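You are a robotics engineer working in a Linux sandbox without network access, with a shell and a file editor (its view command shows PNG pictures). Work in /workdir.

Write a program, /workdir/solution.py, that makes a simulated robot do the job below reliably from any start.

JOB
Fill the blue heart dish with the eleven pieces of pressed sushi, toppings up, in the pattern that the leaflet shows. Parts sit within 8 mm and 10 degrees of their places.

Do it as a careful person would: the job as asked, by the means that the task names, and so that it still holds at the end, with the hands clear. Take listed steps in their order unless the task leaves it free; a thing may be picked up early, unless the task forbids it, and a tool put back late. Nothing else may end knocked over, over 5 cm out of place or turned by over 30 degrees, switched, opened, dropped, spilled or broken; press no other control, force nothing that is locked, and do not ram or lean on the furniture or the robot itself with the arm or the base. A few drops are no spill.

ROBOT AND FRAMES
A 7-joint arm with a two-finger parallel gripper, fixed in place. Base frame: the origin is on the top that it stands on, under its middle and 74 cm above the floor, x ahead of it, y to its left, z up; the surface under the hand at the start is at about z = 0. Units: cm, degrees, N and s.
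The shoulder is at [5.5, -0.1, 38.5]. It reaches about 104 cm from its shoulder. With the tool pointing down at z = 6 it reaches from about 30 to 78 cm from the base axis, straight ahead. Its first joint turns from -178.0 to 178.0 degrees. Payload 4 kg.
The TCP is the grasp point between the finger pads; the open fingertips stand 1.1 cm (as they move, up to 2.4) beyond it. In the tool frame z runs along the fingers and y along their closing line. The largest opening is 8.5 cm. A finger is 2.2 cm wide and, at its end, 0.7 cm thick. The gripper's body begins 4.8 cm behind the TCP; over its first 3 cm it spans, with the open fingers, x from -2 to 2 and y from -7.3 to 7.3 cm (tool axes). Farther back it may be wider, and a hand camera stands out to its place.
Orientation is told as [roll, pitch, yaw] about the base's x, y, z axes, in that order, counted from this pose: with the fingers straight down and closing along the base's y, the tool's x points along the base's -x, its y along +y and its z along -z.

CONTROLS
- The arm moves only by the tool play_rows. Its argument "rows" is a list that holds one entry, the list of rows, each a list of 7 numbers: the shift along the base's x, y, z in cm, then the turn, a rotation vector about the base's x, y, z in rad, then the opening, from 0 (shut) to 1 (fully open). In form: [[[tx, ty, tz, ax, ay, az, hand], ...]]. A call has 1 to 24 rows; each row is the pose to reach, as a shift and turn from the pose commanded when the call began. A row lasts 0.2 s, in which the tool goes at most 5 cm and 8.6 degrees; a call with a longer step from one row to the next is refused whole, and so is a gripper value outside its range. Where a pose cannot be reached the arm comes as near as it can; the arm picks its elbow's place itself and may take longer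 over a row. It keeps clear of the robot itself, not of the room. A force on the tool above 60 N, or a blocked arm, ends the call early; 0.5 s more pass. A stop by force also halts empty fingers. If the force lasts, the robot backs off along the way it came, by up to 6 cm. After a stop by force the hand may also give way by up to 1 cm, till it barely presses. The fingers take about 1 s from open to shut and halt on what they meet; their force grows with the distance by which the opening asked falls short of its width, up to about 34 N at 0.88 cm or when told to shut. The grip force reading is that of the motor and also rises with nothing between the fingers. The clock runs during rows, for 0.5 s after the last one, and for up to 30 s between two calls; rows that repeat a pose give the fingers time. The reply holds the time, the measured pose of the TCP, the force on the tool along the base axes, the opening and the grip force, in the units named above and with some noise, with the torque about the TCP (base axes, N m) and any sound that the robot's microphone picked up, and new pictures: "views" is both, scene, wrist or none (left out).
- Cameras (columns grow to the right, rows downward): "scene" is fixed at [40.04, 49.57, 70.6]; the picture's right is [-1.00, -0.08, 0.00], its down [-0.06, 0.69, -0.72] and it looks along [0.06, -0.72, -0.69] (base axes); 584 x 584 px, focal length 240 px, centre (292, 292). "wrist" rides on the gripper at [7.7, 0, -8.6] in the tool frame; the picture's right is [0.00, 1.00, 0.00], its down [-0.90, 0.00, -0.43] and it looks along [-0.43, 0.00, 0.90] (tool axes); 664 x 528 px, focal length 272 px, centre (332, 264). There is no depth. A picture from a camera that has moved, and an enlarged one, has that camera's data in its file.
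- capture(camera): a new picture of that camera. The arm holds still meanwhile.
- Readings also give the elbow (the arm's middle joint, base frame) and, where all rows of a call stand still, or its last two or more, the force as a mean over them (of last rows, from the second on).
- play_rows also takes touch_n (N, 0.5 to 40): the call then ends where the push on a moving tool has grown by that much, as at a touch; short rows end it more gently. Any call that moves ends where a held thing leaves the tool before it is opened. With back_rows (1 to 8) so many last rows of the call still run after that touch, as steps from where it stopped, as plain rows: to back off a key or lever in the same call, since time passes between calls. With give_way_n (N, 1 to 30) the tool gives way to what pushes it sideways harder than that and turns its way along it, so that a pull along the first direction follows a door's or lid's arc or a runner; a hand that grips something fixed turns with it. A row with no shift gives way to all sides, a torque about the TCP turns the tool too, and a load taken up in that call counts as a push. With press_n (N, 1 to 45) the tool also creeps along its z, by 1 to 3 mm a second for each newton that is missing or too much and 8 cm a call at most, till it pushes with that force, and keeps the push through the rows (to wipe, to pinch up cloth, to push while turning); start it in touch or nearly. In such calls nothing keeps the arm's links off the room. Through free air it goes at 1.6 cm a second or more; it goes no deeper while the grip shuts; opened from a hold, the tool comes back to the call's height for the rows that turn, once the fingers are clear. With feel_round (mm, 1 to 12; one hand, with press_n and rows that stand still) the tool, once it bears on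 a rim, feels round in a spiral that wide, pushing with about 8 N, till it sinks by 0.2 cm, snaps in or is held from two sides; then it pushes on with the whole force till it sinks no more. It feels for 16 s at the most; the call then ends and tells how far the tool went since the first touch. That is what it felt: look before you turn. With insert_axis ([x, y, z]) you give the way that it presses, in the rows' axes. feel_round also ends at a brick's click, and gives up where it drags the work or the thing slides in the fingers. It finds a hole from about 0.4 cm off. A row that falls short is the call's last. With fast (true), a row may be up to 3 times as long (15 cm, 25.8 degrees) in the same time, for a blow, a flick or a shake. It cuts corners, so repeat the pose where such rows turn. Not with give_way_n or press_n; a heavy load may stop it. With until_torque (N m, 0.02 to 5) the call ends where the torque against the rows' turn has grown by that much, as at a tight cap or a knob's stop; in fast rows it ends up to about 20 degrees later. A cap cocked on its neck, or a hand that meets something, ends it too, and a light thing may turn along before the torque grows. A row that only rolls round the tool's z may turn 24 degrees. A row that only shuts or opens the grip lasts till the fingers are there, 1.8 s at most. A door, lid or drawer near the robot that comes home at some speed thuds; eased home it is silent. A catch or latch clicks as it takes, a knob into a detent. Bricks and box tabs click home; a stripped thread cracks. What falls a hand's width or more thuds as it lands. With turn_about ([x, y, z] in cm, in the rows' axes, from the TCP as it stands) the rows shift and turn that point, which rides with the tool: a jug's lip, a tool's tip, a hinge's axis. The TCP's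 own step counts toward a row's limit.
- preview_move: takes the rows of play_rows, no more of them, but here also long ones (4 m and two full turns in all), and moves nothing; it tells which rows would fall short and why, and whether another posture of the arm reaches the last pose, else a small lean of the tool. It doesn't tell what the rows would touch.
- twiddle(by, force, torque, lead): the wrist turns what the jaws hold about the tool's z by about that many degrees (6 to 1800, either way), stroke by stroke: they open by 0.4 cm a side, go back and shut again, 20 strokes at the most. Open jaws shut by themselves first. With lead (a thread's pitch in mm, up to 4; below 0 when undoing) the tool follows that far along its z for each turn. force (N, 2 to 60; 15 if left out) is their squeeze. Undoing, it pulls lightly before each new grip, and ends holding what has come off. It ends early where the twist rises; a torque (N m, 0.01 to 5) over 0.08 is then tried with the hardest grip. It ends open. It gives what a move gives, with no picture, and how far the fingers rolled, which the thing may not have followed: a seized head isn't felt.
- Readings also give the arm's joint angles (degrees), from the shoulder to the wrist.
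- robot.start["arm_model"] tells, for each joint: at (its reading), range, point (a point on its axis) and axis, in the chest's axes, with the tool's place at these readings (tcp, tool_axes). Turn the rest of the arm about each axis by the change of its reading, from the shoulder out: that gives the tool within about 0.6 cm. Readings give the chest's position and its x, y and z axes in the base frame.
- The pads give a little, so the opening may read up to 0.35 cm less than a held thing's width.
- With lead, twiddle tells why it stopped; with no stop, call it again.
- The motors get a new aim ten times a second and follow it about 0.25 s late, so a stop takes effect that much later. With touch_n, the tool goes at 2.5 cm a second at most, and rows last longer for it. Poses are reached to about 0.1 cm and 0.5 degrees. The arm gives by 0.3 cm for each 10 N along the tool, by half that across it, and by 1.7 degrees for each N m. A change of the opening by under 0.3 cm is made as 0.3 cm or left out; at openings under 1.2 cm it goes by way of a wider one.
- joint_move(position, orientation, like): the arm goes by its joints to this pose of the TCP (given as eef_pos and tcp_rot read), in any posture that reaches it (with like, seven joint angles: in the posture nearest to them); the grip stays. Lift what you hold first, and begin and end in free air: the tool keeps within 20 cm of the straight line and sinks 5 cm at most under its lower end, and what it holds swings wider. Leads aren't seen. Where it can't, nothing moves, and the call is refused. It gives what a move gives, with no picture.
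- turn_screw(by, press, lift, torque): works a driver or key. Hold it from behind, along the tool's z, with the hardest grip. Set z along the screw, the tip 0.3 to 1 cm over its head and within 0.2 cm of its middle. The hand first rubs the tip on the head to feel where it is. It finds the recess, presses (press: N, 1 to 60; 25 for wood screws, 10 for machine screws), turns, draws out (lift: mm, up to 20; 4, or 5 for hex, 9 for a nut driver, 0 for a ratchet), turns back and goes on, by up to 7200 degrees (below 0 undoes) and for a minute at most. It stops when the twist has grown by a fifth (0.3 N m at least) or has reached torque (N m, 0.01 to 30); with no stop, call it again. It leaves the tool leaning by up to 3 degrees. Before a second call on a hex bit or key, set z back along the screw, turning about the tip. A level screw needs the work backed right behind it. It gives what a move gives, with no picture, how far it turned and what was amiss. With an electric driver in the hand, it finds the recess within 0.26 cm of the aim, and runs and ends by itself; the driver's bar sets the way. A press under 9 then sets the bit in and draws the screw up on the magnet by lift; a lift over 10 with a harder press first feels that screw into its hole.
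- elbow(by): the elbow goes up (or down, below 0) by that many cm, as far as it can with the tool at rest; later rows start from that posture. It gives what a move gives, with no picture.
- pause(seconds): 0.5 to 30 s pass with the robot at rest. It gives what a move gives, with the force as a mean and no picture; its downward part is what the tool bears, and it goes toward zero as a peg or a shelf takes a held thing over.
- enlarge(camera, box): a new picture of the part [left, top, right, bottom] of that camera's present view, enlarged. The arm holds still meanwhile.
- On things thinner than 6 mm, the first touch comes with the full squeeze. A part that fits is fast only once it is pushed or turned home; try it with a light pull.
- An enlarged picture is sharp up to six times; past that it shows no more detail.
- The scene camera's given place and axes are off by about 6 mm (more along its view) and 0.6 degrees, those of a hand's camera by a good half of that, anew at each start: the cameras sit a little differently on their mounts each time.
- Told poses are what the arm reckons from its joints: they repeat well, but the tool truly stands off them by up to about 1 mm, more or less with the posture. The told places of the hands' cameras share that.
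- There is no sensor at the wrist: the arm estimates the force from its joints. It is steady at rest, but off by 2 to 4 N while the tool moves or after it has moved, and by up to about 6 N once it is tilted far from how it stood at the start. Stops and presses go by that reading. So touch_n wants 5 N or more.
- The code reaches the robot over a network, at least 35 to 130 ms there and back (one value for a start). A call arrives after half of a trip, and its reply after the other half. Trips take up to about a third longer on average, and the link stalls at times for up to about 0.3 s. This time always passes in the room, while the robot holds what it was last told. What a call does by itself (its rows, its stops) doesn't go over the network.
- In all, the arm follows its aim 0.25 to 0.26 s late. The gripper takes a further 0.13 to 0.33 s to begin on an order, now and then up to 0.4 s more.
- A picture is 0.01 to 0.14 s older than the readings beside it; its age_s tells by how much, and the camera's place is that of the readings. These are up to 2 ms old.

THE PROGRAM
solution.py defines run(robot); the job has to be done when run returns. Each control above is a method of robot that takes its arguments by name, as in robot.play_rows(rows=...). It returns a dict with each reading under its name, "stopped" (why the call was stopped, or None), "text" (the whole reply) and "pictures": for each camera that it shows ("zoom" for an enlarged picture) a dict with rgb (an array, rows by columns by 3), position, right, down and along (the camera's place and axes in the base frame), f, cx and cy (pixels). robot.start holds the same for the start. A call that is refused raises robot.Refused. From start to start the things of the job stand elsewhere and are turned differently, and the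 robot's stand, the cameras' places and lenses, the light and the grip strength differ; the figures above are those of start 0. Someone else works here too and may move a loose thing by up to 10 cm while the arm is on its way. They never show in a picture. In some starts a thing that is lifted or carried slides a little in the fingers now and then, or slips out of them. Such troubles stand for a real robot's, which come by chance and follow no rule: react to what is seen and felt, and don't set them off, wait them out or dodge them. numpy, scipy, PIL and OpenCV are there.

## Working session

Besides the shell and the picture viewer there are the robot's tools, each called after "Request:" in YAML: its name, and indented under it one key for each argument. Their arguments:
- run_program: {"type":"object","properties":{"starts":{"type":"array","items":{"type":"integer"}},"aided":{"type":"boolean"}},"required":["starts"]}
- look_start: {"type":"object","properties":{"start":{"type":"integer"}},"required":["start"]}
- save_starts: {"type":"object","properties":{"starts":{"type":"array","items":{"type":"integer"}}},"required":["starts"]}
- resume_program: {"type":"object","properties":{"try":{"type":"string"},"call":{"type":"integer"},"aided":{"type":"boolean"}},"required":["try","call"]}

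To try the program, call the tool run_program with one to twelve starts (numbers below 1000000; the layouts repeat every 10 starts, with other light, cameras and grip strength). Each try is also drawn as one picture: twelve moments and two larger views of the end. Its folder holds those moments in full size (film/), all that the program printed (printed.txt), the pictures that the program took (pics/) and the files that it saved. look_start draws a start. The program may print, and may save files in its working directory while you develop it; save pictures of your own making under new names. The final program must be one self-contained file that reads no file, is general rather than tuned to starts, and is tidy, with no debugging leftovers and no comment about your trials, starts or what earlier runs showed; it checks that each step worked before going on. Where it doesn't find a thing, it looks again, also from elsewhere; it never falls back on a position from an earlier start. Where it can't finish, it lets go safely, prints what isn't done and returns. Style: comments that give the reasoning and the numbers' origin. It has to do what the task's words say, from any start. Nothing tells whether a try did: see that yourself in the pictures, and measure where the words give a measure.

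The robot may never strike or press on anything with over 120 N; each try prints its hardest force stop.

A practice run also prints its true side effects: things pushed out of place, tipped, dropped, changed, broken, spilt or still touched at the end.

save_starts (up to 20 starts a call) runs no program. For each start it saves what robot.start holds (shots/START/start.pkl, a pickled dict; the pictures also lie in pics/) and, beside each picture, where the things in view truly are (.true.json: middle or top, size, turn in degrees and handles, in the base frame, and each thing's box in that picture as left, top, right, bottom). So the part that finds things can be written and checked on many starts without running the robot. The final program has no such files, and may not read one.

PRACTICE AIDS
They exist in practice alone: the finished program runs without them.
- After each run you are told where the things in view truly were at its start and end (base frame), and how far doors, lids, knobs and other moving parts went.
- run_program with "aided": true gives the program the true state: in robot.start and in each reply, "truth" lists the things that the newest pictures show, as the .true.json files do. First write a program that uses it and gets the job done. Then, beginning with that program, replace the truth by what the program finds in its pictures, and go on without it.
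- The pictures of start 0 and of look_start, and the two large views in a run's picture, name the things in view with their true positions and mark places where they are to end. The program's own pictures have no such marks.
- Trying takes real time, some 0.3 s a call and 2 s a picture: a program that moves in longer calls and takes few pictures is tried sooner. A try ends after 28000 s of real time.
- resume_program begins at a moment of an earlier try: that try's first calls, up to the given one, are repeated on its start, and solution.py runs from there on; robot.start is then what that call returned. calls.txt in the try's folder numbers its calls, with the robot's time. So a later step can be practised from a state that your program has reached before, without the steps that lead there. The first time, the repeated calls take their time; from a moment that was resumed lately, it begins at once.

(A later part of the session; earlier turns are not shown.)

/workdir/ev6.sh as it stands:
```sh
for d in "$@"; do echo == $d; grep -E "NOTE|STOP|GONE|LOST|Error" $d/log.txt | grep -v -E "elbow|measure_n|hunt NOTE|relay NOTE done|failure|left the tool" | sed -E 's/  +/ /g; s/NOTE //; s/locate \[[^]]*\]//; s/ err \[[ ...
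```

```bash
cd /workdir && sed -n 1,420p job.py
```

```text
# ---------------------------------------------------------------- moving

# A tool pose is x, y, z of the TCP; the heading of the camera's side; the pitch about the closing
# line, which leans the wrist towards that heading; and the roll, which is that line's own slope.
FULL_GAP = 8.5
AXIS = np.array([6.0, 0.0])      # where the first joint's axis meets the table
WRIST_BACK, WRIST_LEAST = 31.0, 24.8     # the wrist lies this far behind the TCP, and folds no nearer to AXIS
HIGH = 32.0                      # a TCP this high clears the leaflet (26.5)
FELT = 0.35                      # a motor force from which on the jaws hold something; empty they read 0.1 N


class GiveUp(Exception):
    """The job cannot go on."""


def azimuth(xy):
    return np.degrees(np.arctan2(xy[1] - AXIS[1], xy[0] - AXIS[0]))


def tool_axes(tool):
    return Rotation.from_euler("ZXY", tool[[3, 5, 4]], degrees=True).as_matrix() * [1, -1, -1]


def wrist_from_axis(tool):
    return tool[:2] - WRIST_BACK * tool_axes(tool)[:2, 2] - AXIS


def shifted(tool, x, y, z):
    return tool + [x, y, z, 0, 0, 0]


def at_height(tool, z):
    return shifted(tool, 0, 0, z - tool[2])


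def in_reach(tool):
    """The pose, moved outwards as far as the wrist needs it."""
    wrist = wrist_from_axis(tool)
    return shifted(tool, *(wrist * max(0, WRIST_LEAST / np.linalg.norm(wrist) - 1)), 0)


def upright(tool, z):
    return in_reach(np.array([*tool[:2], z, tool[3], 0, 0]))


def drawn_back(tool, rise):
    """The pose moved back along the fingers until it is that much higher."""
    along = tool_axes(tool)[:, 2]
    return shifted(tool, *(along * rise / along[2]))


def within(xy, centre, radius):
    """The nearest place that is at most radius from the centre."""
    return centre + (xy - centre) * radius / max(radius, np.linalg.norm(xy - centre))


def between(start, goal, step, turn_step):
    """Even steps from one pose to another, the last of which is the goal."""
    count = int(max(np.linalg.norm((goal - start)[:3]) / step, np.abs(goal - start)[3:].sum() / turn_step)) + 1
    return np.linspace(start, goal, count + 1)[1:]


class Arm:
    """Keeps track of the commanded pose, since rows count from that and not from the measured one."""

    def __init__(self, robot):
        self.robot, self.reply = robot, robot.start
        self.gap, self.mount = FULL_GAP, np.zeros(6)
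        # The last joint tells how the hand is wound up, which the orientation alone does not.
        self.tool = np.array([0, 0, 0, azimuth(robot.start["eef_pos"]) + robot.start["joint angles"][6], 0, 0])
        self.take_measured_pose()

    def take_measured_pose(self):
        axes = Rotation.from_euler("xyz", self.reply["tcp_rot"], degrees=True).as_matrix() * [-1, -1, 1]
        heading, roll, pitch = Rotation.from_matrix(axes).as_euler("ZXY", degrees=True)
        self.tool = np.array([*self.reply["eef_pos"], self.tool[3] + wrap(heading - self.tool[3]), pitch, roll])

    def path(self, goals, step, turn_step):
        """One call's poses on the way through the goals, each with the number of goals passed by then."""
        path, last = [], self.tool
        for number, goal in enumerate(goals):
            for via in [*map(in_reach, between(last, goal, step, turn_step)[:-1]), goal]:
                path += [(tool, number) for tool in between(last, via, step + 0.4, turn_step)]
                last = via
            path[-1] = goal, number + 1
        return path[:24]

    def rows(self, path, gap):
        rows, before = [], np.zeros(3)
        for tool, _ in path:
            spin = Rotation.from_matrix(tool_axes(tool) @ tool_axes(self.tool).T).as_rotvec()
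            if np.linalg.norm(spin - before) > np.pi:    # past half a turn the vector would flip
                spin *= 1 - 2 * np.pi / np.linalg.norm(spin)
            rows.append([*(tool[:3] - self.tool[:3]), *spin, gap / FULL_GAP])
            before = spin
        return [rows]

    def reaches(self, goals, gap):
        """Whether the arm can go through these poses without meeting its limits or its own stand."""
        try:
            return "would fall short" not in self.robot.preview_move(rows=self.rows(self.path(goals, 20, 60), gap))
        except self.robot.Refused:
            return False

    def mind_elbow(self):
        """Left to itself the elbow wanders sideways, towards the walls; in free air it is put back on top."""
        aside = turn(self.reply["elbow"][:2] - AXIS, -azimuth(AXIS + wrist_from_axis(self.tool)))[1]
        if abs(aside) > 12 and self.tool[2] > 6:
            self.robot.elbow(by=25)

    def mind_posture(self):
        """Where the shoulder or the wrist is almost straight, it may come out of that flipped by half a turn,
        which leaves the joints no room to turn. This flips it back; the hand swings out by some 10 cm."""
        if max(abs(self.reply["joint angles"][k]) for k in (2, 4)) > 90:
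            turned = Rotation.from_matrix(tool_axes(self.tool) * [-1, 1, -1]).as_euler("xyz", degrees=True)
            plain = [azimuth(self.tool), 25, 0, 130, 0, 25, self.tool[3] - azimuth(self.tool)]
            with suppress(self.robot.Refused):
                self.reply = self.robot.joint_move(position=list(self.tool[:3]), orientation=list(turned), like=plain)
                self.take_measured_pose()

    def go(self, *goals, gap=None, step=4.0, **options):
        """Moves through the goals, step cm a row. False if it does not get there."""
        self.gap = self.gap if gap is None else gap
        goals, stops = list(goals), 0
        while goals and stops < 6:
            path = self.path(goals, step, 8.4)
            self.reply = self.robot.play_rows(rows=self.rows(path, self.gap), **options)
            stopped = self.reply["stopped"]
            if not stopped and np.linalg.norm(self.reply["eef_pos"] - path[-1][0][:3]) < 0.5:
                self.tool, goals = path[-1][0], goals[path[-1][1]:]
                self.mind_elbow()
                continue
            self.take_measured_pose()
            # With so light a grip a reported loss may be none; the next picture decides.
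            if stopped and "left the tool" not in str(stopped):
                return False
            reached = min(path, key=lambda p: np.linalg.norm(p[0] - self.tool))[1]
            goals, stops = goals[min(reached, len(goals) - 1):], stops + 1
            if not stopped and self.tool[2] > 6:         # fell short at the robot's own stand: go round it
                goals.insert(0, shifted(self.tool, *(1.5 * unit(azimuth(self.tool))), 0))
        return not goals

    def travel(self, goal, z, **options):
        """Goes to the goal, or as near as the arm reaches, no lower than z: up, across, then down."""
        z = max(z, min(self.tool[2], goal[2]))
        ways = [at_height(self.tool, z)] * int(self.tool[2] < z) + [at_height(goal, z)] * int(goal[2] < z)
        for _ in range(2):
            if self.go(*ways, goal, **options) or not self.reply["stopped"]:
                return
            ways = [upright(self.tool, z + 3), at_height(goal, z + 3)]
        raise GiveUp(f"the arm is stopped on its way ({self.reply['stopped']})")

    def feels(self):
        """Whether the jaws press on something, by a mean of the motor's force, which is noisy."""
        replies = [self.reply] + [self.robot.pause(seconds=0.5) for _ in range(2)]
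        return np.mean([reply["grasp_force"] for reply in replies]) > FELT

    def look(self, point=None, half=0.0):
        """The wrist picture: all of it, or enlarged to half cm around a point."""
        if point is None:
            return View(self.robot.capture(camera="wrist")["pictures"]["wrist"], self.mount, self.gap)
        lens = self.robot.start["pictures"]["wrist"]
        size = np.array(lens["rgb"].shape[1::-1])
        q = CAMERA_AXES @ ((point - self.tool[:3]) @ tool_axes(self.tool) - CAMERA_AT)
        radius = np.minimum(lens["f"] * half / max(q[2], 1) * size / size[1], size / 2)
        middle = np.clip([lens["cx"], lens["cy"]] + lens["f"] * q[:2] / max(q[2], 1), radius, size - radius)
        box = [int(v) for v in (*(middle - radius), *(middle + radius))]
        return View(self.robot.enlarge(camera="wrist", box=box)["pictures"]["zoom"], self.mount, self.gap)

    def hand(self):
        """1 if the camera is swung to the left of the arm, else -1."""
        return 1 if self.tool[3] > azimuth(self.tool) else -1

    def over(self, xy, z, swing=None):
        """A pose from which the camera looks down on xy. It sees 19 degrees ahead of straight down and
        35 back to the fingers, so it stands 8 ahead. swing is its heading from the radial one."""
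        if swing is None:
            swing = np.clip(self.tool[3] - azimuth(self.tool), -100, 100)
        heading = azimuth(xy) + swing
        back = CAMERA_AT[0] - (z - CAMERA_AT[2] - RIM_Z) * np.tan(np.radians(8))
        return in_reach(np.array([*(xy - back * unit(heading)), z, heading, 0, 0]))


# ---------------------------------------------------------------- planning

# The leaflet's pattern in the dish's frame, in its order: four fans, two bars, five squares.
Slot = namedtuple("Slot", "kind xy yaw")
FAN = LOBE / 2 - 0.025           # a fan's middle from the lobe's: half its box and a 0.1 joint
SLOTS = [Slot("salmon", (LOBE + FAN, -FAN), -90), Slot("salmon", (-FAN, LOBE + FAN), 90),
         Slot("tuna", (LOBE + FAN, FAN), 0), Slot("tuna", (FAN, LOBE + FAN), 0),
         Slot("cucumber", (CELL / 2, -CELL), 0), Slot("cucumber", (-CELL, CELL / 2), 90),
         Slot("radish", (-CELL, -CELL), 0), Slot("nori", (0, 0), 0),
         Slot("egg", (CELL, 0), 0), Slot("egg", (0, CELL), 0), Slot("radish", (CELL, CELL), 0)]
TOP_Z = FLOOR_Z + HEIGHT
WALL = LOBE + 0.29               # the rim's inner edge from a lobe's middle

# Where a shape is gripped, its width there, and the headings that close on it so. A fan is taken
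# from its apex to the middle of its arc, for its weight lies on that line.
Hold = namedtuple("Hold", "at width sides")
HOLD = dict(fan=Hold((-0.61, -0.61), 4.5, (135, -45)), bar=Hold((0, 0), 3.1, (0, 180)),
            square=Hold((0, 0), 3.1, (0, 90, 180, 270)))
# All lines along which a fallen piece can be gripped: a point, the direction, the width, a cost.
# Taken by an end of its arc, a fan hangs lopsided and tends to swing out: a last resort.
LINES = dict(fan=[((-0.61, -0.61), (1, 1, 0), 4.5, 0), ((-0.3, -0.3), (0, 0, 1), HEIGHT, 15),
                  ((0, 0), (1, -1, 0), 6.25, 70), ((0, -1.3), (1, 0, 0), 4.7, 70), ((-1.3, 0), (0, 1, 0), 4.7, 70)],
             bar=[((0, 0), (0, 1, 0), 3.1, 0), ((0, 0), (1, 0, 0), 6.4, 5), ((0, 0), (0, 0, 1), HEIGHT, 15)],
             square=[((0, 0), (0, 1, 0), 3.1, 0), ((0, 0), (1, 0, 0), 3.1, 0), ((0, 0), (0, 0, 1), HEIGHT, 15)])
# Closed further than 1 mm under a thing's width the jaws may press with 20 N, and rice dents from
# 7 N on. 1 mm gives about 1 N, under which a heavy piece creeps down a little while it is carried.
SQUEEZE = 0.1
PLAY = 1.0                       # the jaws open this much wider than the piece
CARRY_TIPS = TOP_Z + HEIGHT + 0.3        # even a piece hanging from the very tips clears the others
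# Points of the gripper's body and of the camera, in the tool frame.
BODY = np.array([*product((-2, 0, 2), (-7.3, -4.5, 0, 4.5, 7.3), [-4.8]), (10, -1.5, -7.5), (10, 1.5, -7.5)])
# The pitches and rolls at which a fallen piece may be let go; beyond them the hand meets the table.
LEANS = [(pitch, 0) for pitch in range(-55, 26, 5)] + [(0, -45), (0, 45)]
NUDGE = 3.0                      # a push this long frees room for an open finger

Grasp = namedtuple("Grasp", "cost side pitch depth spin")
TOO_HARD = 40                    # a grasp's cost from which on it is not tried


def in_dish(dish, local):
    """A pose in the dish's frame, in the base frame."""
    return flat(dish[:2] + turn(local[:2], dish[3]), local[2], dish[3] + local[3])


def wall_room(xy):
    """How far points of the dish's frame lie inside its wall."""
    x, y = xy[..., 0], xy[..., 1]
    return np.maximum(*(np.minimum(a + WALL, WALL - np.hypot(np.maximum(a - LOBE, 0), b)) for a, b in ((x, y), (y, x))))


def best_place(number, filled):
    """The pose in the dish that shares a slot's spare room evenly between the wall, the pieces that
    are there and those still to come."""
    slot = SLOTS[number]
    points = turn(OUTLINE[SHAPE[slot.kind]].points[:, :2], slot.yaw)
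    others = [(SHAPE[s.kind], filled.get(k, flat(s.xy, TOP_Z, s.yaw))) for k, s in enumerate(SLOTS) if k != number]

    def crowding(xy):
        gaps = [wall_room(xy + points).min()] + [-depth_in(shape, pose, xy + points).max() for shape, pose in others]
        return np.exp(-np.array(gaps) / 0.1).sum()

    options = dict(initial_simplex=slot.xy + 0.1 * CORNERS[:3], xatol=0.005, fatol=1e-3)
    return flat(minimize(crowding, slot.xy, method="Nelder-Mead", options=options).x, TOP_Z, slot.yaw)


def tool_for(shape, pose, side, pitch, depth):
    """The tool pose that holds a level piece with the fingertips depth under its top."""
    middle = pose[:2] + turn(HOLD[shape].at, pose[3])
    heading = azimuth(middle) + wrap(pose[3] + side - azimuth(middle))
    under = middle - depth / 2 * np.tan(np.radians(pitch)) * unit(heading)
    tips = np.array([*under, pose[2] - depth, heading, pitch, 0])
    return shifted(tips, *(-tool_axes(tips)[:, 2] * fingertip(HOLD[shape].width)))


def dip(pitch):
    """How far a pitched fingertip's corner reaches under its middle."""
    return PAD_HALF * abs(np.sin(np.radians(pitch)))


def tilt_cost(shape, axes):
    """What it costs to let a piece go with its own axes (rows) so. Under 53 degrees it falls upright by
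    itself. One that lies on its topping can only be brought onto its side in one go, and needs a second;
    it falls back unless its middle has passed well over its lowest edge."""
    angle = np.degrees(np.arccos(axes[2, 2].clip(-1, 1)))
    if angle < 48:
        return 0.02 * angle ** 2
    points = SKIN[shape].points[:, :2]
    edge = ((points.mean(0) - points) @ axes[:2, 2]).max() / max(np.linalg.norm(axes[:2, 2]), 1e-6)
    return 100 + 0.02 * (angle - 90) ** 2 + 60 * (180 - angle < np.degrees(np.arctan2(edge, HEIGHT / 2)) + 9)


def rolled(body, grip, xy, heading, lean):
    """Tool poses that bring a gripped piece over a tray at xy just as it lay, and then turn it there. It
    stays 0.5 clear, since the least touch would twist it out of so light a grip."""
    for part in np.linspace(grip[4:], lean, 6):
        tool = np.array([0, 0, 0, heading, *part])
        points = (body - grip[:3]) @ tool_axes(grip) @ tool_axes(tool).T
        yield shifted(tool, *(xy - points.mean(0)[:2]), TRAY_Z + 0.5 - points[:, 2].min())


def hand_points(width):
    """Points of the hand, with those that the fingers sweep as they close to that width. A finger
    is 0.7 thick at its tip and thickens from there."""
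    return np.vstack([BODY, [(x, y * (width / 2 + k * (PLAY / 2 + 0.8 + 0.6 * back)), fingertip(width) - back)
                             for x, y, k, back in product(np.linspace(-PAD_HALF, PAD_HALF, 4), (-1, 1),
                                                          (0, 0.33, 0.67, 1), (0, 0.6, 1.3, 2.5))]])


# ---------------------------------------------------------------- the job

# Places to look round from (distance from AXIS, azimuth). The first five overlap so that all
# within easy reach is seen twice; the others serve when something is still missing.
FAR, ROAM = 50, 17               # further from AXIS, or from all food, the hand may come near a wall
STATIONS = [AXIS + r * unit(a) for r, angles in ((33, (-75, -50, -25, 0, 25)), (FAR, (35, 15, -5, -25, -50, -75)),
                                                 (33, (-100, -62, -37, -12, 12, 50, 75))) for a in angles]
# Places round a fallen piece that show it from above and some 25 degrees aslant from four sides:
# outwards, to the left, and the camera's swing.
RING = [(0, 20, 90), (18, 0, 90), (0, 0, 0), (-14, 0, -90), (0, -20, -90)]
SURE = 0.7                       # the support of a true outline; chance edges give less


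class Job:
    def __init__(self, robot):
        self.arm = Arm(robot)
        self.dish = self.leaflet = None
        self.filled = {}                 # slot number: pose in the dish's frame
        self.loose = {kind: [] for kind in SHAPE}        # poses of the pieces still to be fetched
        self.strays = []                 # kinds and poses of those that cannot be fetched as they lie
        self.trail = {kind: [] for kind in SHAPE}        # where the last piece of a kind was handled
        self.colours = {name: [rgb * RANDOM.lognormal(0, 0.06, (20, 3))] for name, rgb in PLAIN_RGB.items()}
        self.tray_places = []            # where the pieces stood at first
        self.home = None                 # the tool pose at which to set down the piece in the hand
        self.failures = 0                # attempts in a row that filled no slot
        self.hunts = {kind: 0 for kind in SHAPE}         # searches for a kind since it last filled a slot

    # -- what stands where

    def placed(self):
        return [(SLOTS[k].kind, in_dish(self.dish, local)) for k, local in self.filled.items()]

    def blockers(self):
        return [(SHAPE[kind], pose) for kind, pose in self.placed()]

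    def known(self):
        return self.placed() + self.strays + [(kind, pose) for kind, poses in self.loose.items() for pose in poses]

    def is_taken(self, xy, margin):
        """Whether a place lies within margin of a known piece."""
        return any(depth_in(SHAPE[kind], pose, xy) > -margin for kind, pose in self.known())

    def dish_room(self, xy):
        return wall_room(turn(xy - self.dish[:2], -self.dish[3]))

    def dish_middle(self):
        return place(np.array([[1.5, 1.5, 0]]), self.dish)[0]

    def nearest_food(self, xy):
        """Of the dish's place and those where the pieces stood at first, the nearest one."""
        places = [self.dish[:2], *self.tray_places]
        return places[cdist([xy], places).argmin()]

    def slot_pose(self, number, spin=0):
        return in_dish(self.dish, flat(SLOTS[number].xy, TOP_Z, SLOTS[number].yaw + spin))

    def wanted(self, kind):
        """The free slots for a kind of piece."""
        return [k for k, slot in enumerate(SLOTS) if slot.kind == kind and k not in self.filled]

    def missing(self):
        """The kinds that have more free slots than known loose pieces."""
        return [kind for kind in SHAPE if len(self.loose[kind]) < len(self.wanted(kind))]

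    def ground(self, xy, but=None):
        """The height of the highest thing known to lie under each point, but for the piece at that pose."""
        room = self.dish_room(xy)
        height = np.select([room > 0.25, room > -0.6], [FLOOR_Z, RIM_Z], TRAY_Z)
        for kind, pose in self.known():
            if pose is but or np.linalg.norm(xy - pose[:2], axis=1).min() > 4.5:
                continue
            if tilt(pose) == 0:
                height = np.maximum(height, pose[2] * (depth_in(SHAPE[kind], pose, xy) > -0.2))
            else:
                body = place(SKIN[SHAPE[kind]].points, pose)
                height = np.maximum(height, (body[:, 2] * (cdist(xy, body[:, :2]) < 0.4)).max(1))
        return height

    def learn_colours(self, view, kind, pose):
        for name, samples in zip((kind, "rice"), view.samples(SHAPE[kind], pose)):
            self.colours[name].append(samples)

    # -- looking round

    def stations(self, near=None):
        """Pictures from high up, one after another: the five main ones first, or those nearest a place."""
        arm, spots = self.arm, list(STATIONS)
        if near is not None:
            spots.sort(key=lambda xy: np.linalg.norm(xy - near))
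        elif azimuth(arm.tool) > azimuth(spots[2]):
            spots[:5] = spots[4::-1]
        swing = 90 * arm.hand()          # the picture's long side lies radially
        for xy in spots:
            arm.travel(arm.over(xy, HIGH, swing), HIGH, gap=FULL_GAP, step=4.5)
            yield arm.look()

    def find_dish(self, near=None):
        """Looks round until two views agree on the dish, as they do not on its picture in the leaflet."""
        views, sightings = [], []
        for view in self.stations(near):
            views.append(view)
            for _, start in view.search("dish", view.eye[:2], 22, RIM_Z)[:1]:
                if snap([view], OUTLINE["dish"], start, [0.25, 0.25, 0.5, 1.5, 0, 0])[1] > 0.55:
                    sightings.append(start)
            for a, b in combinations(sightings[::-1], 2):
                if np.linalg.norm(a[:2] - b[:2]) < 2 and abs(wrap(a[3] - b[3])) < 10:
                    self.dish = a
                    return views
        raise GiveUp("the dish is not to be found")

    def calibrate(self):
        """Finds the camera's true mount from the dish, seen from two sides, two heights and aside."""
        arm = self.arm
        for _ in range(3):
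            middle, hand, views = self.dish_middle(), arm.hand(), []
            for aside, z, swing in ((9, 28, 90), (-9, 28, 90), (0, 15, 90), (0, 17, 0), (0, 15, -90)):
                arm.travel(arm.over(middle[:2] + hand * aside * unit(azimuth(middle) + 90), z, hand * swing), z)
                views.append(arm.look(middle, 12))
            mount, dish, misfit = fit_mount(views, self.dish)
            if misfit < 0.05:            # more means that the dish was moved meanwhile
                arm.mount[:], self.dish = mount, dish
                return
            self.find_dish(middle[:2])
        raise GiveUp("the views of the dish do not agree")

    def survey(self, views):
        """Looks round until each free slot has a piece. A piece counts once two views agree on it
```

```bash
cd /workdir && sed -n 420,680p job.py
```

```text
        """Looks round until each free slot has a piece. A piece counts once two views agree on it
        at a piece's height, which those printed on the upright leaflet never do."""
        sightings, seen = [], []
        for view in chain(views, self.stations()):
            seen.append(view)
            found = [(score, shape, pose) for shape in SKIN
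                     for score, pose in view.search(shape, view.eye[:2], 33, TRAY_Z + HEIGHT, least=0.62)]
            found.sort(key=lambda f: -f[0])
            for rank, (_, shape, pose) in enumerate(found):
                if self.is_taken(pose[:2], 1) or self.dish_room(pose[:2]) > -1 \
                        or any(depth_in(s, p, pose[:2]) > -1 for _, s, p in found[:rank]):
                    continue
                for kind in [k for k in self.missing() if SHAPE[k] == shape and view.coloured_like(k, pose)]:
                    if any(k == kind and np.linalg.norm(eye - view.eye) > 6 and np.linalg.norm((p - pose)[:2]) < 0.7
                           and abs(wrap(p[3] - pose[3], PERIOD[shape])) < 13 for k, p, eye in sightings):
                        self.loose[kind].append(pose)
                        self.tray_places.append(pose[:2])
                        break
                    sightings.append((kind, pose, view.eye))
            if not self.missing():
                break
        self.leaflet = find_leaflet(seen[:8])

    def look_at_dish(self, swing=None):
        """Measures the dish anew from above, and returns that view."""
        arm = self.arm
        for attempt in range(4):
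            arm.travel(arm.over(self.dish_middle()[:2], 16, swing), 12)
            arm.mind_posture()
            view = arm.look(self.dish_middle(), 11.5)
            dish, support = snap([view], OUTLINE["dish"], self.dish, [0.25, 0.25, 0, 1.5, 0, 0], self.blockers())
            if support > SURE - 0.05 * attempt:          # a fallen piece may hide some of the rim
                self.dish = dish
                return view
            self.find_dish(self.dish[:2])
        raise GiveUp("the dish does not show clearly")

    def in_slot(self, number, pose):
        """A piece's pose in the dish's frame if it sits in that slot, with a margin on 8 mm and 10 degrees."""
        kind, xy, yaw = SLOTS[number]
        local = turn(pose[:2] - self.dish[:2], -self.dish[3])
        off = wrap(pose[3] - self.dish[3] - yaw, PERIOD[SHAPE[kind]])
        sits = np.linalg.norm(local - xy) < 0.65 and abs(off) < 8 and abs(pose[2] - TOP_Z) < 0.3 and tilt(pose) < 6
        return flat(local, TOP_Z, yaw + off) if sits else None

    def inspect(self, numbers):
        """Checks the pieces in these slots. Glare may hide one, so a doubt gets a look from the other side."""
        found = {}
        for swing in (None, -70 * self.arm.hand()):
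            view = self.look_at_dish(swing)
            for number in set(numbers) - set(found):
                kind = SLOTS[number].kind
                pose, support = snap([view], sunk(SHAPE[kind]), self.slot_pose(number), [0.3, 0.3, 0, 4, 0, 0])
                local = self.in_slot(number, pose)
                if local is not None and support > SURE and view.coloured_like(kind, pose, burnt=True):
                    found[number] = local
            if len(found) == len(numbers):
                break
        self.filled = found

    # -- fetching a piece

    def strain(self, tool):
        """The cost of a pose for the arm."""
        swing, reach, axes = abs(tool[3] - azimuth(tool)), np.linalg.norm(tool[:2] - AXIS), tool_axes(tool)
        wrist = tool[:3] - WRIST_BACK * axes[:, 2]
        # A wound-up hand, and near the base the camera towards it.
        cost = (swing / 90) ** 4 + 100 * (swing > 168) + 0.1 * max(0, swing - 50) * max(0, 24 - reach)
        # A wrist too near the base, also once the hand has drawn back, or leant aside: both swing the elbow out.
        cost += 100 * max(0, WRIST_LEAST - min(np.linalg.norm(wrist_from_axis(t)) for t in (tool, drawn_back(tool, 5))))
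        cost += (turn(wrist[:2] - AXIS, -azimuth(tool))[1] / 8) ** 4
        # Far from the food there may be a wall.
        cost += 20 * max(0, np.linalg.norm(wrist[:2] - [tool[:2], self.nearest_food(wrist[:2])], axis=1).min() - ROAM)
        if self.leaflet is not None:     # the hand keeps 2 cm from it, and the wrist, which is thicker, 7
            normal, offset = self.leaflet
            room = min(((tool[:3] + BODY @ axes.T) @ normal).min() - 2, wrist @ normal - 7)
            cost += np.clip(8 * (offset - room), 0, 30)  # no veto, since the plane is wider than the leaflet
        return cost

    def lowest_tips(self, shape, pose, side):
        """How far down the open fingers can go beside a piece: to just over what lies under them."""
        inner = HOLD[shape].width / 2
        feet = np.array([[x, s * y] for x in np.linspace(-PAD_HALF, PAD_HALF, 5) for s in (-1, 1)
                         for y in np.linspace(inner, inner + PLAY / 2 + 0.9, 4)])
        return max(self.ground(pose[:2] + turn(HOLD[shape].at + turn(feet, side), pose[3]), pose).max(), FLOOR_Z) + 0.13

    def plan(self, pose, number):
        """The grasps that take a piece to a slot, the easiest first. The pitch stays, so the piece stays level."""
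        shape, grasps = SHAPE[SLOTS[number].kind], []
        for side, spin in product(HOLD[shape].sides, range(0, 360, PERIOD[shape])):
            end = self.slot_pose(number, spin)
            # A deep grip is the safer, but where the tips must stay over the neighbours the piece
            # has that much further to drop. Squares are light and hold at less.
            deepest = 1.6 if self.lowest_tips(shape, end, side) < TOP_Z else 1.15 if shape == "square" else 1.35
            room = pose[2] - self.lowest_tips(shape, pose, side)
            for pitch in range(-32, 33, 2):
                depth = min(deepest, room - dip(pitch))
                cost = sum(self.strain(tool_for(shape, p, side, pitch, depth)) for p in (pose, end))
                cost += abs(pitch) / 2 + 10 * (deepest - depth) + 100 * (depth < 0.7)
                grasps.append(Grasp(cost, side, pitch, depth, spin))
        return sorted(grasps)

    def try_out(self, pose, number):
        """The easiest grasp for which the arm reaches both ends, or None."""
        shape = SHAPE[SLOTS[number].kind]
        for grasp in self.plan(pose, number)[:40]:
            ends = [tool_for(shape, p, *grasp[1:4]) for p in (pose, self.slot_pose(number, grasp.spin))]
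            ways = [drawn_back(end, rise) for end in ends for rise in (9, 0, 9)]
            if grasp.cost < TOO_HARD and self.arm.reaches(ways, HOLD[shape].width + PLAY):
                return grasp
        return None

    def choose(self):
        """The next slot, and the piece for it that also leaves the other slot of its kind a good one.
        Among pieces of one shape the leaflet leaves the order free, so an awkward one can wait."""
        free = [k for k in range(len(SLOTS)) if k not in self.filled]
        for number in [k for k in free if SHAPE[SLOTS[k].kind] == SHAPE[SLOTS[free[0]].kind]]:
            kind = SLOTS[number].kind
            poses, later = self.loose[kind], [k for k in self.wanted(kind) if k != number]
            costs = np.array([self.plan(pose, number)[0].cost for pose in poses])
            rest = [min((self.plan(p, k)[0].cost for k in later for p in poses if p is not pose), default=0)
                    for pose in poses]
            if min(costs) < TOO_HARD:
                return number, poses.pop(np.argmin(np.where(costs < TOO_HARD, costs + rest, np.inf)))
        return free[0], self.loose[SLOTS[free[0]].kind].pop(0)

    def spot(self, view, kind, near, half):
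        """The loose piece of that kind that shows nearest to a pose, or None."""
        shape = SHAPE[kind]
        starts = [pose for _, pose in view.search(shape, near[:2], half, near[2], least=0.56)]
        for start in sorted(starts, key=lambda p: np.linalg.norm(p[:2] - near[:2])):
            if view.coloured_like(kind, start, burnt=half < 3) and not self.is_taken(start[:2], 1):
                pose, support = snap([view], OUTLINE[shape], start, [0.15, 0.15, 0.25, 3, 0, 0], self.blockers())
                if support > 0.6:
                    pose[3] = near[3] + wrap(pose[3] - near[3], PERIOD[shape])
                    return pose
        return None

    def close_in(self, number, pose):
        """Comes to rest just over a piece. Someone may be moving it, so it has to show at the same
        place from further up and from there. Returns its pose and the grasp, or None."""
        arm, kind = self.arm, SLOTS[number].kind
        shape = SHAPE[kind]
        for _ in range(6):
            self.trail[kind] = [pose[:2]]
            grasp = self.try_out(pose, number)
            if grasp is None:
                return None
            arm.travel(drawn_back(tool_for(shape, pose, *grasp[1:4]), 11), 12, gap=HOLD[shape].width + PLAY)
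            before, pose = pose, self.spot(arm.look(), kind, pose, 10.5)
            if pose is None:
                return None
            if np.linalg.norm(pose[:2] - before[:2]) > 0.7 or abs(pose[3] - before[3]) > 12:
                continue
            arm.go(drawn_back(tool_for(shape, pose, *grasp[1:4]), 4))
            view = arm.look(pose[:3], 5)
            closer = self.spot(view, kind, pose, 2)
            if closer is not None and np.linalg.norm(closer[:2] - pose[:2]) < 0.4:
                self.learn_colours(view, kind, closer)
                return closer, grasp
        return None

    def pick(self, tool, width, rise, spare):
        """Goes down from rise over a pose, or to within spare of it, and closes until the motor feels the piece."""
        arm = self.arm
        if not arm.go(drawn_back(tool, rise), step=2):
            return False
        if not arm.go(tool, step=1, touch_n=8):          # a tray's rim, say
            arm.go(drawn_back(arm.tool, 0.4), step=1)
        if np.linalg.norm(arm.tool[:3] - tool[:3]) < spare:
            for squeeze in SQUEEZE + 0.05 * np.arange(7):        # a piece may be dented, and so narrower
                arm.go(arm.tool, gap=width - squeeze)
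                if arm.feels():
                    self.home = arm.tool
                    return True
                arm.go(arm.tool, gap=width + PLAY)       # the jaws make no steps under 0.3
        arm.go(drawn_back(arm.tool, rise), step=2)
        return False

    # -- setting it in

    def in_hand(self, view, kind, expected, side):
        """The held piece's pose, or None. The pads keep it centred and narrow it by up to 0.3; it
        mainly slides down, and may turn."""
        shape, ahead, across = SHAPE[kind], unit(self.arm.tool[3]), unit(self.arm.tool[3] + 90)
        points, normals, sort = OUTLINE[shape]
        line = np.r_[unit(side + 90), 0]
        inwards = np.outer((points - [*HOLD[shape].at, 0]) @ line, line) / HOLD[shape].width
        spread = [[*(0.12 * ahead), 0, 0, 0, 0], [*(0.1 * across), 0, 0, 0, 0], [0, 0, 0.45, 0, 0, 0],
                  [0, 0, 0, 3, 0, 0], [0, 0, 0, 0, *(2 * across)]]
        pose, support = max((snap([view], Outline(points - by * inwards, normals, sort), expected, spread)
                             for by in (0.05, 0.17, 0.3)), key=lambda fit: fit[1])
        if support > 0.6 and view.coloured_like(kind, pose, burnt=True):
            self.learn_colours(view, kind, pose)
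            return pose
        if not self.arm.feels():
            self.home = None
        # If the light hides the piece time after time, it is set in by feel; the check after that remains.
        return expected if self.home is not None and self.failures > 1 else None

    def dish_under_hand(self, view, held):
        """The dish's pose from what shows of its rim and its pieces, or None if it has been moved."""
        parts = [OUTLINE["dish"]]
        for number, local in self.filled.items():
            points, normals, sort = OUTLINE[SHAPE[SLOTS[number].kind]]
            parts.append((place(points, shifted(local, 0, 0, -RIM_Z)), place(normals, flat((0, 0), 0, local[3])), sort))
        whole = Outline(*map(np.concatenate, zip(*parts)))
        dish, support = snap([view], whole, self.dish, [0.08, 0.08, 0, 0.3, 0, 0], self.blockers() + [held])
        # Fingers and shadows cost some support, but a dish that stands elsewhere gets 0.3 at most.
        return dish if support > 0.35 else self.dish if self.failures > 1 else None

    def measure(self, kind, expected, side):
        """The held piece's pose and the dish's; None if either is not where it should be."""
        held = self.in_hand(self.arm.look(expected[:3], 5), kind, expected, side)
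        dish = None if held is None else self.dish_under_hand(self.arm.look(), (SHAPE[kind], held))
        return (None, None) if dish is None else (held, dish)

    def set_in(self, number, grasp, depth):
        """Carries the held piece to its slot and lets go. False if it is still held, or was lost."""
        arm, kind = self.arm, SLOTS[number].kind
        shape = SHAPE[kind]
        local = best_place(number, self.filled) + [0, 0, 0, grasp.spin, 0, 0]
        expected = at_height(in_dish(self.dish, local), CARRY_TIPS + dip(grasp.pitch) + depth)
        hover = tool_for(shape, expected, grasp.side, grasp.pitch, depth)
        self.trail[kind] = list(np.linspace(hover[:2], arm.tool[:2], 3))
        arm.go(shifted(arm.tool, 0, 0, 1), step=1)
        if not arm.go(drawn_back(arm.tool, max(0, hover[2] - arm.tool[2])), hover, step=3):
            return False
        held, dish = self.measure(kind, shifted(expected, 0, 0, -0.25), grasp.side)
        if held is None:
            return False
        target = in_dish(dish, local)
        twist = target[3] - held[3]
        tips = self.lowest_tips(shape, target, grasp.side)
        down = min(CARRY_TIPS - max(tips, RIM_Z + 0.13), held[2] - TOP_Z - 0.1)
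        xy = target[:2] + turn(hover[:2] - held[:2], twist)
        above = np.array([*xy, hover[2] - 0.1, hover[3] + twist, *hover[4:]])
        arm.go(above, step=1)
        arm.go(at_height(above, hover[2] - down), step=0.6)
        # A piece that has caught on something is pushed up or tilted in the fingers, and the dish
        # may have been moved even now.
        expected = flat(target[:2], held[2] - down, target[3])
        lowered, _ = self.measure(kind, expected, grasp.side)
        fits = lowered is not None and max(lowered[2] - expected[2], np.linalg.norm(lowered[:2] - expected[:2])) < 0.35
        if fits:
            arm.go(arm.tool, arm.tool, gap=HOLD[shape].width + 0.7)
            self.home = None
        arm.go(above, step=1.5)
        return fits

    def set_down(self, *roll):
        """Sets down whatever is in the hand at its home, by touch, takes it on through these poses, and clears it."""
        if self.home is not None:
            arm, home, self.home = self.arm, self.home, None
            z = max(arm.tool[2], home[2] + 4.5)
            arm.go(at_height(arm.tool, z), drawn_back(home, z - home[2]), drawn_back(home, 2), step=3)
            if arm.go(shifted(home, 0, 0, 0.1), step=0.6, touch_n=8):
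                arm.go(*roll, step=2)
            arm.go(arm.tool, arm.tool, gap=min(arm.gap + PLAY, FULL_GAP))
            arm.go(drawn_back(arm.tool, 5), step=2)
```

```bash
cd /workdir && sed -n 680,920p job.py
```

```text
    def fill(self):
        """One attempt at the next slot."""
        number, pose = self.choose()
        shape, found = SHAPE[SLOTS[number].kind], self.close_in(number, pose)
        if found is None:
            return
        pose, grasp = found
        tool = tool_for(shape, pose, *grasp[1:4])
        if self.pick(tool, HOLD[shape].width, grasp.depth + 0.5, grasp.depth - 0.6) \
                and self.set_in(number, grasp, grasp.depth - (self.arm.tool[2] - tool[2])):
            aslant = self.arm.look(self.slot_pose(number)[:3], 5)
            self.inspect([*self.filled, number])
            # From above, a piece that rests on an edge looks much like one that is down.
            if number in self.filled and snap([aslant], sunk(shape), in_dish(self.dish, self.filled[number]),
                                              [0.06, 0.06, 0, 0.5, 0, 0])[1] < 0.6:
                del self.filled[number]
        else:
            self.set_down()
            self.look_at_dish()
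        self.failures += 1
        if number in self.filled:
            self.failures = self.hunts[SLOTS[number].kind] = 0

    # -- getting a piece back

    def ring(self, centre):
        """Enlarged views of a place from all round, as far as that is possible near the food."""
        arm, views = self.arm, []
        for out, left, swing in RING[::arm.hand()]:
            xy = within(centre[:2] + turn([out, left], azimuth(centre)), AXIS, FAR)
            arm.travel(arm.over(within(xy, self.nearest_food(xy), ROAM), HIGH, swing), HIGH, step=4.5)
            views.append(arm.look(centre, 8))
        return views

    def hunt(self, kind):
        """The pose of a piece that is not where it should be, and the views of it: sought where it was last
        handled, in the dish, and then all over the table. A likely blob from above gets a closer look."""
        arm, shape, tried = self.arm, SHAPE[kind], []
        palettes = {name: palette(samples) for name, samples in self.colours.items()}
        places = self.trail[kind] + [self.dish_middle()[:2]]
        for xy in places + sorted(STATIONS[:12], key=lambda xy: np.linalg.norm(xy - places[0])):
            arm.travel(arm.over(xy, HIGH), HIGH, gap=FULL_GAP, step=4.5)
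            centre = np.r_[xy, TRAY_Z + HEIGHT]
            view = arm.look(centre, 13)
            blobs = cv2.GaussianBlur(evidence(view, palettes, kind, self.known(), centre, 0).max(2), (0, 0),
                                     0.7 * view.scale(centre), borderType=cv2.BORDER_CONSTANT)
            peaks = np.argwhere((blobs == maximum_filter(blobs, int(3 * view.scale(centre)))) & (blobs > 0.15))
            for ray in view.rays(peaks[np.argsort(-blobs[tuple(peaks.T)])][:2, ::-1]):
                centre = view.eye + ray * (centre[2] - view.eye[2]) / ray[2]
                if any(np.linalg.norm(centre - other) < 1.5 for other in tried):
                    continue
                tried.append(centre)
                views = self.ring(centre)
                maps = [evidence(v, palettes, kind, self.known(), centre, 6) for v in views]
                pose, merit = locate(views, maps, shape, centre)
                if merit > 0.3:          # whether it lies level, the edges of its top tell more finely
                    level, support = snap(views, sunk(shape), flat(pose, *pose[2:4]), [0.15, 0.15, 0.15, 3, 0, 0])
                    return level if tilt(pose) < 12 and support > 0.58 else pose, views
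        raise GiveUp(f"a {kind} piece is not to be found")

    def measure_neighbours(self, pose, views):
        """Measures the loose pieces beside a fallen one anew, for it may have hit them."""
        for kind, poses in self.loose.items():
            for other in [p for p in poses if np.linalg.norm(p[:2] - pose[:2]) < 7]:
                moved, support = snap(views, sunk(SHAPE[kind]), other, [0.4, 0.4, 0.12, 5, 0, 0])
                if support > 0.45:
                    other[:] = at_height(moved, other[2])

    def clearance(self, tool, width, but=None):
        points = tool[:3] + hand_points(width) @ tool_axes(tool).T
        return (points[:, 2] - self.ground(points[:, :2], but)).min()

    def grips(self, shape, pose):
        """Ways to grip a piece however it lies: cost, tool pose and width. The nearer to its middle the
        pads lie, the less it swings between them, so the tips go as far past that as there is room. But
        a topping that lies underneath would give them a mere corner to hold: they stay above it, on the rice."""
        by_rice = tilt(pose) > 170
        for at, line, width, cost in LINES[shape]:
            middle, end = place(np.array([[*at, -HEIGHT / 2]]) + [[0, 0, 0], line], pose)
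            width -= 2 * OVERHANG * by_rice
            for y, pitch in product(np.outer([1, -1], end - middle) / np.linalg.norm(line), range(-30, 31, 5)):
                heading = azimuth(middle) + wrap(np.degrees(np.arctan2(-y[0], y[1])) - azimuth(middle))
                tips = np.array([*middle, heading, pitch, np.degrees(np.arcsin(y[2].clip(-1, 1)))])
                deepest = HEIGHT / 2 - SLAB - dip(pitch) if by_rice else 0.8
                for past in np.arange(deepest, -0.46, -0.25) if abs(tips[5]) < 40 else ():
                    tool = shifted(tips, *(tool_axes(tips)[:, 2] * (past - fingertip(width))))
                    if self.clearance(tool, width, pose) > 0.15 and self.strain(tool) < 2 * TOO_HARD:
                        awkward = (pitch / 12) ** 2 + (tips[5] / 10) ** 2 + 60 * (deepest - past) ** 2
                        yield cost + self.strain(tool) + awkward, tool, width
                        break

    def relays(self, kind, pose):
        """Ways to take a piece to a free place on a tray and turn it towards upright there: the grip, its
        width and the poses of the roll; the best first. What has failed before should not come up again and
        again, so the more searches the piece has needed, the more chance has a say."""
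        shape = SHAPE[kind]
        body, frame = place(SKIN[shape].points, pose), place(np.eye(3), pose) - pose[:3]

        def turned(grip, heading, lean):
            """The piece's own axes, as rows."""
            return frame @ tool_axes(grip) @ tool_axes(np.array([0, 0, 0, heading, *lean])).T

        turns, options = [], []
        for cost, grip, width in self.grips(shape, pose):
            cost += RANDOM.exponential(6 * max(0, self.hunts[kind] - 1))
            turns += [(cost + tilt_cost(shape, turned(grip, 0, lean)) + (np.hypot(*lean) / 15) ** 2, grip, width, lean)
                      for lean in LEANS]
        turns.sort(key=lambda t: t[0])
        gaps = [(a + b) / 2 for a, b in combinations(self.tray_places, 2) if 9 < np.linalg.norm(a - b) < 14]
        places = [xy for xy in [*self.tray_places, *gaps, pose[:2]]
                  if not self.is_taken(xy, 3.5) and self.dish_room(xy) < -4]
        for (cost, grip, width, lean), xy, swing in product(turns[:60], places, range(-150, 151, 30)):
            heading, way = azimuth(xy) + swing, np.linalg.norm(xy - pose[:2])
            strain = max(self.strain(np.array([*xy, 4, heading, *part])) for part in (grip[4:], lean))
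            axes = turned(grip, heading, lean)
            # Left on its side, it is easiest to stand up with the topping away from the robot.
            cost += 15 * (axes[2, 2] < 0.6) * (1 - axes[2, :2] @ unit(azimuth(xy)))
            if strain < TOO_HARD:
                options.append((cost + strain + 0.1 * way + 20 * (way < 2), axes, grip, width, xy, heading, lean))
        for _, axes, grip, width, xy, heading, lean in sorted(options, key=lambda option: option[0])[:600]:
            roll = list(rolled(body, grip, xy, heading, lean))
            lands = flat(xy, TRAY_Z + HEIGHT, np.degrees(np.arctan2(axes[0, 1], axes[0, 0])))
            if all(self.clearance(tool, width) > 0 for tool in roll) \
                    and (axes[2, 2] < 0.6 or all(self.plan(lands, k)[0].cost < TOO_HARD for k in self.wanted(kind))):
                yield grip, width, roll

    def relay(self, kind, pose):
        """Takes a piece to a tray and turns it towards upright there. False if there is no way."""
        arm, strays = self.arm, self.strays
        self.strays = [stray for stray in strays if stray[1] is not pose]
        for grip, width, roll in self.relays(kind, pose):
            ways = [in_reach(drawn_back(grip, 9)), grip, drawn_back(grip, 6), drawn_back(roll[0], 6), roll[0], roll[-1]]
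            if arm.reaches(ways, width + PLAY):
                break
        else:
            self.strays = strays
            return False
        self.trail[kind] = [pose[:2]]
        arm.travel(ways[0], 14, gap=width + PLAY)
        if self.pick(grip, width, 3, 0.5):
            self.trail[kind] = list(np.linspace(roll[-1][:2], pose[:2], 3))
            arm.go(shifted(arm.tool, 0, 0, 1.5), step=0.8)
            if arm.go(*ways[2:4], step=3):
                self.home = roll[0]
                self.set_down(*roll[1:])
            self.set_down()
        arm.go(upright(arm.tool, 12))
        return True

    def nudge(self, kind, pose):
        """Pushes a piece that is hemmed in or propped up into the open, with the narrow sides of both
        fingers, whose tips stay over a tray's rim (1.4). False if there is no way."""
        arm, body = self.arm, place(SKIN[SHAPE[kind]].points, pose)
        middle, options = body.mean(0)[:2], []
        for way in range(0, 360, 15):
            push = NUDGE * unit(way)
            blocked = np.mean([self.ground(body[::3, :2] + k * push, pose) > body[::3, 2] + 0.3 for k in (0.5, 1)])
            crowded = np.mean(self.ground(middle + push + 4 * unit(np.arange(0, 360, 20)), pose) > 1.5)
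            # A tray's rim runs some 6 cm outside of the places where the pieces stood: keep off it.
            before, after = cdist([middle, middle + push], self.tray_places).min(1)
            cost = 300 * blocked + 30 * crowded + 3 * (after if before < 7.5 else max(0, 9 - after))
            cost += RANDOM.exponential(2 * self.hunts[kind])
            for heading, pitch, z in product((way, way + 180), range(-30, 31, 15), (1.55, 2.3, 3.3)):
                tips = np.array([*middle, z + dip(pitch), azimuth(middle) + wrap(heading - azimuth(middle)), pitch, 0])
                tool = shifted(tips, *(-tool_axes(tips)[:, 2] * fingertip(PLAY)))
                strain = max(self.strain(shifted(tool, *(k * push), 0)) for k in (-1.5, 0))
                if tips[2] < body[:, 2].max() - 0.6 and strain < TOO_HARD:
                    options.append((cost + strain + abs(pitch) / 3 + 5 * z, tool, np.r_[push, 0, 0, 0, 0]))
        for _, tool, push in sorted(options, key=lambda option: option[0]):
            behind = (tool - k * push for k in np.arange(0.5, 1.8, 0.08))
            start = next((t for t in behind if self.clearance(t, 0) > 0.15), None)
            if start is None or any(self.clearance(start + k * push, 0, pose) < 0.1 for k in np.linspace(0, 1, 6)):
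                continue
            ways = [in_reach(drawn_back(start, 9)), drawn_back(start, 3), start, start + push]
            if arm.reaches(ways, PLAY):
                self.trail[kind] = [middle + push[:2]]
                arm.travel(ways[0], 14, gap=PLAY)
                if arm.go(ways[1], step=2) and arm.go(start, step=1, touch_n=8):
                    arm.go(ways[3], step=0.4, touch_n=7)
                    arm.go(arm.tool - 0.1 * push, step=0.4)
                arm.go(drawn_back(arm.tool, 5), upright(arm.tool, 12), step=2)
                return True
        return False

    def dislodge(self, kind, pose):
        """Where all grips are shallow or lopsided, pushing and gripping take turns; else each fourth try is a push."""
        easy = any(cost < 25 for cost, _, _ in self.grips(SHAPE[kind], pose))
        if self.hunts[kind] % 4 in ((0,) if easy else (1, 3)):
            return self.nudge(kind, pose) or self.relay(kind, pose)
        return self.relay(kind, pose) or self.nudge(kind, pose)

    def recover(self):
        """Accounts for the missing pieces. One that cannot be fetched as it lies goes back to a tray,
        the topmost first; so nothing is ever set in on top of a stray."""
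        for kind in self.missing():
            pose, views = self.hunt(kind)
            self.hunts[kind] += 1
            self.measure_neighbours(pose, views)
            slots = [k for k in self.wanted(kind) if self.in_slot(k, pose) is not None]
            if slots:
                self.filled[slots[0]] = self.in_slot(slots[0], pose)
            # If fetching it from where it lies keeps failing, every third time it is moved.
            elif tilt(pose) == 0 and self.dish_room(pose[:2]) < -2 and self.hunts[kind] % 3 \
                    and all(self.try_out(pose, k) is not None for k in self.wanted(kind)):
                self.loose[kind].append(pose)
            else:
                self.strays.append((kind, pose))
        strays = sorted(self.strays, key=lambda s: -place(SKIN[SHAPE[s[0]]].points, s[1])[:, 2].mean())
        if strays and not any(self.dislodge(*stray) for stray in strays):
            raise GiveUp(f"the fingers cannot get at a {strays[0][0]} piece")
        self.strays = []
        self.look_at_dish()

    def work(self):
        views = self.find_dish()
        self.calibrate()
        self.survey(views)
        for _ in range(5 * len(SLOTS)):
            if len(self.filled) == len(SLOTS):
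                return
            if self.missing():
                self.recover()
            else:
                self.fill()


def run(robot):
    job = Job(robot)
    try:
        job.work()
    except (GiveUp, robot.Refused) as reason:
        print("Stopped:", reason)
    finally:
        job.set_down()
        job.arm.go(at_height(job.arm.tool, max(job.arm.tool[2], 16)))
    missing = [slot.kind for number, slot in enumerate(SLOTS) if number not in job.filled]
    print("Not in place: " + ", ".join(missing) if missing else "All eleven pieces are in place.")
```

Request:
resume_program:
  try: "040_start131"
  call: 224
  aided: true

```text
start 131: the program ran to its end; ended at 1138 s after 423 calls; force stops 0; side effects: none; picture: runs/044_start131/film.png
truly, at the start (base frame, cm): heart dish middle [34.6, 1.5, 1.1], turned -138.0 degrees; salmon sushi fan middle [57.3, 5.2, 1.6], turned -126.0 degrees; salmon sushi fan middle [13.6, -16.1, 1.6], turned -49.0 degrees; tuna sushi fan middle [19.0, -34.3, 1.6], turned -129.0 degrees; tuna sushi fan middle [53.8, 23.8, 1.6], turned -41.0 degrees; cucumber sushi bar middle [51.9, 11.9, 1.6], turned -132.0 degrees; cucumber sushi bar middle [8.1, -25.2, 1.6], turned -43.0 degrees; radish sushi square middle [64.6, 12.7, 1.6], turned -128.0 degrees; radish sushi square middle [25.6, -26.3, 1.6], turned -135.0 degrees; egg sushi square middle [46.0, 16.9, 1.6], turned -146.0 degrees; egg sushi square middle [19.2, -21.7, 1.6], turned -117.0 degrees; nori sushi square middle [59.4, 18.5, 1.6], turned -133.0 degrees; brown sushi tray middle [16.1, -25.0, 0.7], turned -129.0 degrees; sushi heart leaflet middle [57.8, -20.6, 13.3], turned -135.0 degrees
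truly, at the end (base frame, cm): heart dish middle [34.6, 1.5, 1.1], turned -138.0 degrees; salmon sushi fan middle [31.6, -5.6, 2.0], turned -179.0 degrees; salmon sushi fan middle [59.2, 12.6, 1.6], turned -20.0 degrees; tuna sushi fan middle [19.0, -34.3, 1.6], turned -129.0 degrees; tuna sushi fan middle [54.1, 23.6, 1.6], turned -40.0 degrees; cucumber sushi bar middle [52.2, 11.7, 1.6], turned -132.0 degrees; cucumber sushi bar middle [8.1, -25.2, 1.6], turned -43.0 degrees; radish sushi square middle [63.2, 12.3, 1.6], turned -116.0 degrees; radish sushi square middle [25.6, -26.3, 1.6], turned -135.0 degrees; egg sushi square middle [46.3, 16.7, 1.6], turned -145.0 degrees; egg sushi square middle [19.2, -21.7, 1.6], turned -117.0 degrees; nori sushi square middle [59.7, 18.3, 1.6], turned -132.0 degrees; brown sushi tray middle [16.1, -25.0, 0.7], turned -129.0 degrees; sushi heart leaflet middle [57.8, -20.6, 13.3], turned -135.0 degrees; steel sushi tray middle [55.6, 14.6, 0.7], turned -135.0 degrees
Not in place: salmon, tuna, tuna, cucumber, cucumber, radish, nori, egg, egg, radish
```

```bash
cd /workdir && bash ev6.sh runs/044*
```

```text
== runs/044_start131
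#33  merit 0.6 tilt 90 salmon [11.9, -15.7, 2.8] tilt 90
#55 feel gap 2.2 1.0 N 2.2
#57 relay pick True [ 11.7 -16.1 3.9 -120.7 30. 0. ] gap 2.2 -> 2.2 1.0 N
#59 set_down [ 13.0 -24.0 4.3 -131.9 30. 0. ]
#63 rolled True [ 14.5 -24.3 4.6 -131.9 0. -45. ] salmon tilt 134 foot 0.3
#80  merit 0.6 tilt 180 salmon [15.3, -25.3, 1.6] tilt 180
#93 feel gap 4.2 0.9 N 4.2
#95 relay pick True [ 14.1 -25.3 3.7 -133.8 25. 0. ] gap 4.2 -> 4.2 0.5 N
#97 set_down [58.2 5.4 3.9 35.7 25. 0. ]
#101 rolled True [ 56. 3.9 5.4 35.8 -55. 0. ] salmon tilt 110 foot 0.5
#119  merit 0.8 tilt 180 salmon [60.3, 6.5, 1.6] tilt 180
#133 feel gap 4.2 1.7 N 4.1
#135 relay pick True [61.5 5.9 3.7 19.4 25. -0. ] gap 4.2 -> 4.2 3.4 N
#137 set_down [61.8 9.2 3.9 39.2 25. -0. ]
#142 rolled True [ 59.8 7.6 5.4 39.3 -55. 0. ] salmon tilt 103 foot 0.5
#160  merit 0.8 tilt 180 salmon [64.2, 9.5, 1.6] tilt 180
#167 nudge salmon True [array([67.2, 8.1])] [ 62.2 9.4 12. -15. 0. 0. ]
#180  merit 0.7 tilt 180 salmon [66.2, 9.3, 1.6] tilt 180
#187 nudge salmon True [array([68.8, 10.1])] [65.0 7.8 12. 30. 0. 0. ]
#200  merit 0.0 tilt 164 nori s [59.7, 18.3, 1.6] tilt 0
#210  merit 0.8 tilt 180 salmon [67.8, 10.8, 1.6] tilt 180
#238 feel gap 4.4 1.2 N 4.4
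#240 relay pick True [ 68.2 10.4 3.7 133.2 25. 0. ] gap 4.4 -> 4.4 2.1 N
#243 set_down [60.9 8.5 3.9 9.2 25. 0. ]
#247 rolled True [ 59.1 8.3 3.5 9.3 -50. 0. ] salmon tilt 180 foot 0.4
#263  merit 0.7 tilt 180 salmon [62.2, 8.9, 1.6] tilt 180
#273 feel gap 4.2 0.8 N 4.2
#275 relay pick True [62.1 10.2 3.6 54.4 30. 0. ] gap 4.2 -> 4.1 12.8 N
#278 set_down [58.9 12.8 3.9 42.7 30. 0. ]
#282 rolled True [ 56.8 10.9 5.6 42.8 -50. 0. ] salmon tilt 135 foot 0.2
#300  merit 0.7 tilt 180 salmon [59.5, 12.0, 1.6] tilt 180
#312 feel gap 4.2 1.4 N 4.2
#314 relay pick True [59.7 13.1 3.7 35.3 25. 0. ] gap 4.2 -> 4.2 1.7 N
#316 set_down [61.4 9.7 3.9 39.2 25. 0. ]
#320 rolled True [ 59.4 8.1 5.4 39.3 -55. 0. ] salmon tilt 103 foot 0.6
#338  merit 0.7 tilt 144 salmon [61.6, 11.8, 2.6] tilt 146
#347 feel gap 4.4 0.1 N 4.4
#349 relay pick True [ 60.3 12.3 4. 61.0 0. -22.7] gap 4.4 -> 4.4 0.6 N
#351 set_down [ 60.3 9.6 4.3 39.2 0. -22.7]
#355 rolled True [ 59.7 8.3 5. 39.3 -55. 0. ] salmon tilt 180 foot 0.4
#373  merit 0.6 tilt 180 salmon [61.7, 8.7, 1.6] tilt 180
#386 feel gap 4.2 1.0 N 4.2
#388 relay pick True [61.8 9.8 3.7 40.9 25. 0. ] gap 4.2 -> 4.2 0.4 N
#390 set_down [58.7 12.6 3.9 42.7 25. 0. ]
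#394 rolled True [ 56.8 10.9 5.4 42.8 -55. 0. ] salmon tilt 111 foot 0.4
#412  merit 0.6 tilt 180 salmon [61.1, 13.8, 1.6] tilt 180
#419 nudge salmon True [array([58.6, 12.0])] [62.1 15.5 12. 45. 0. 0. ]
```

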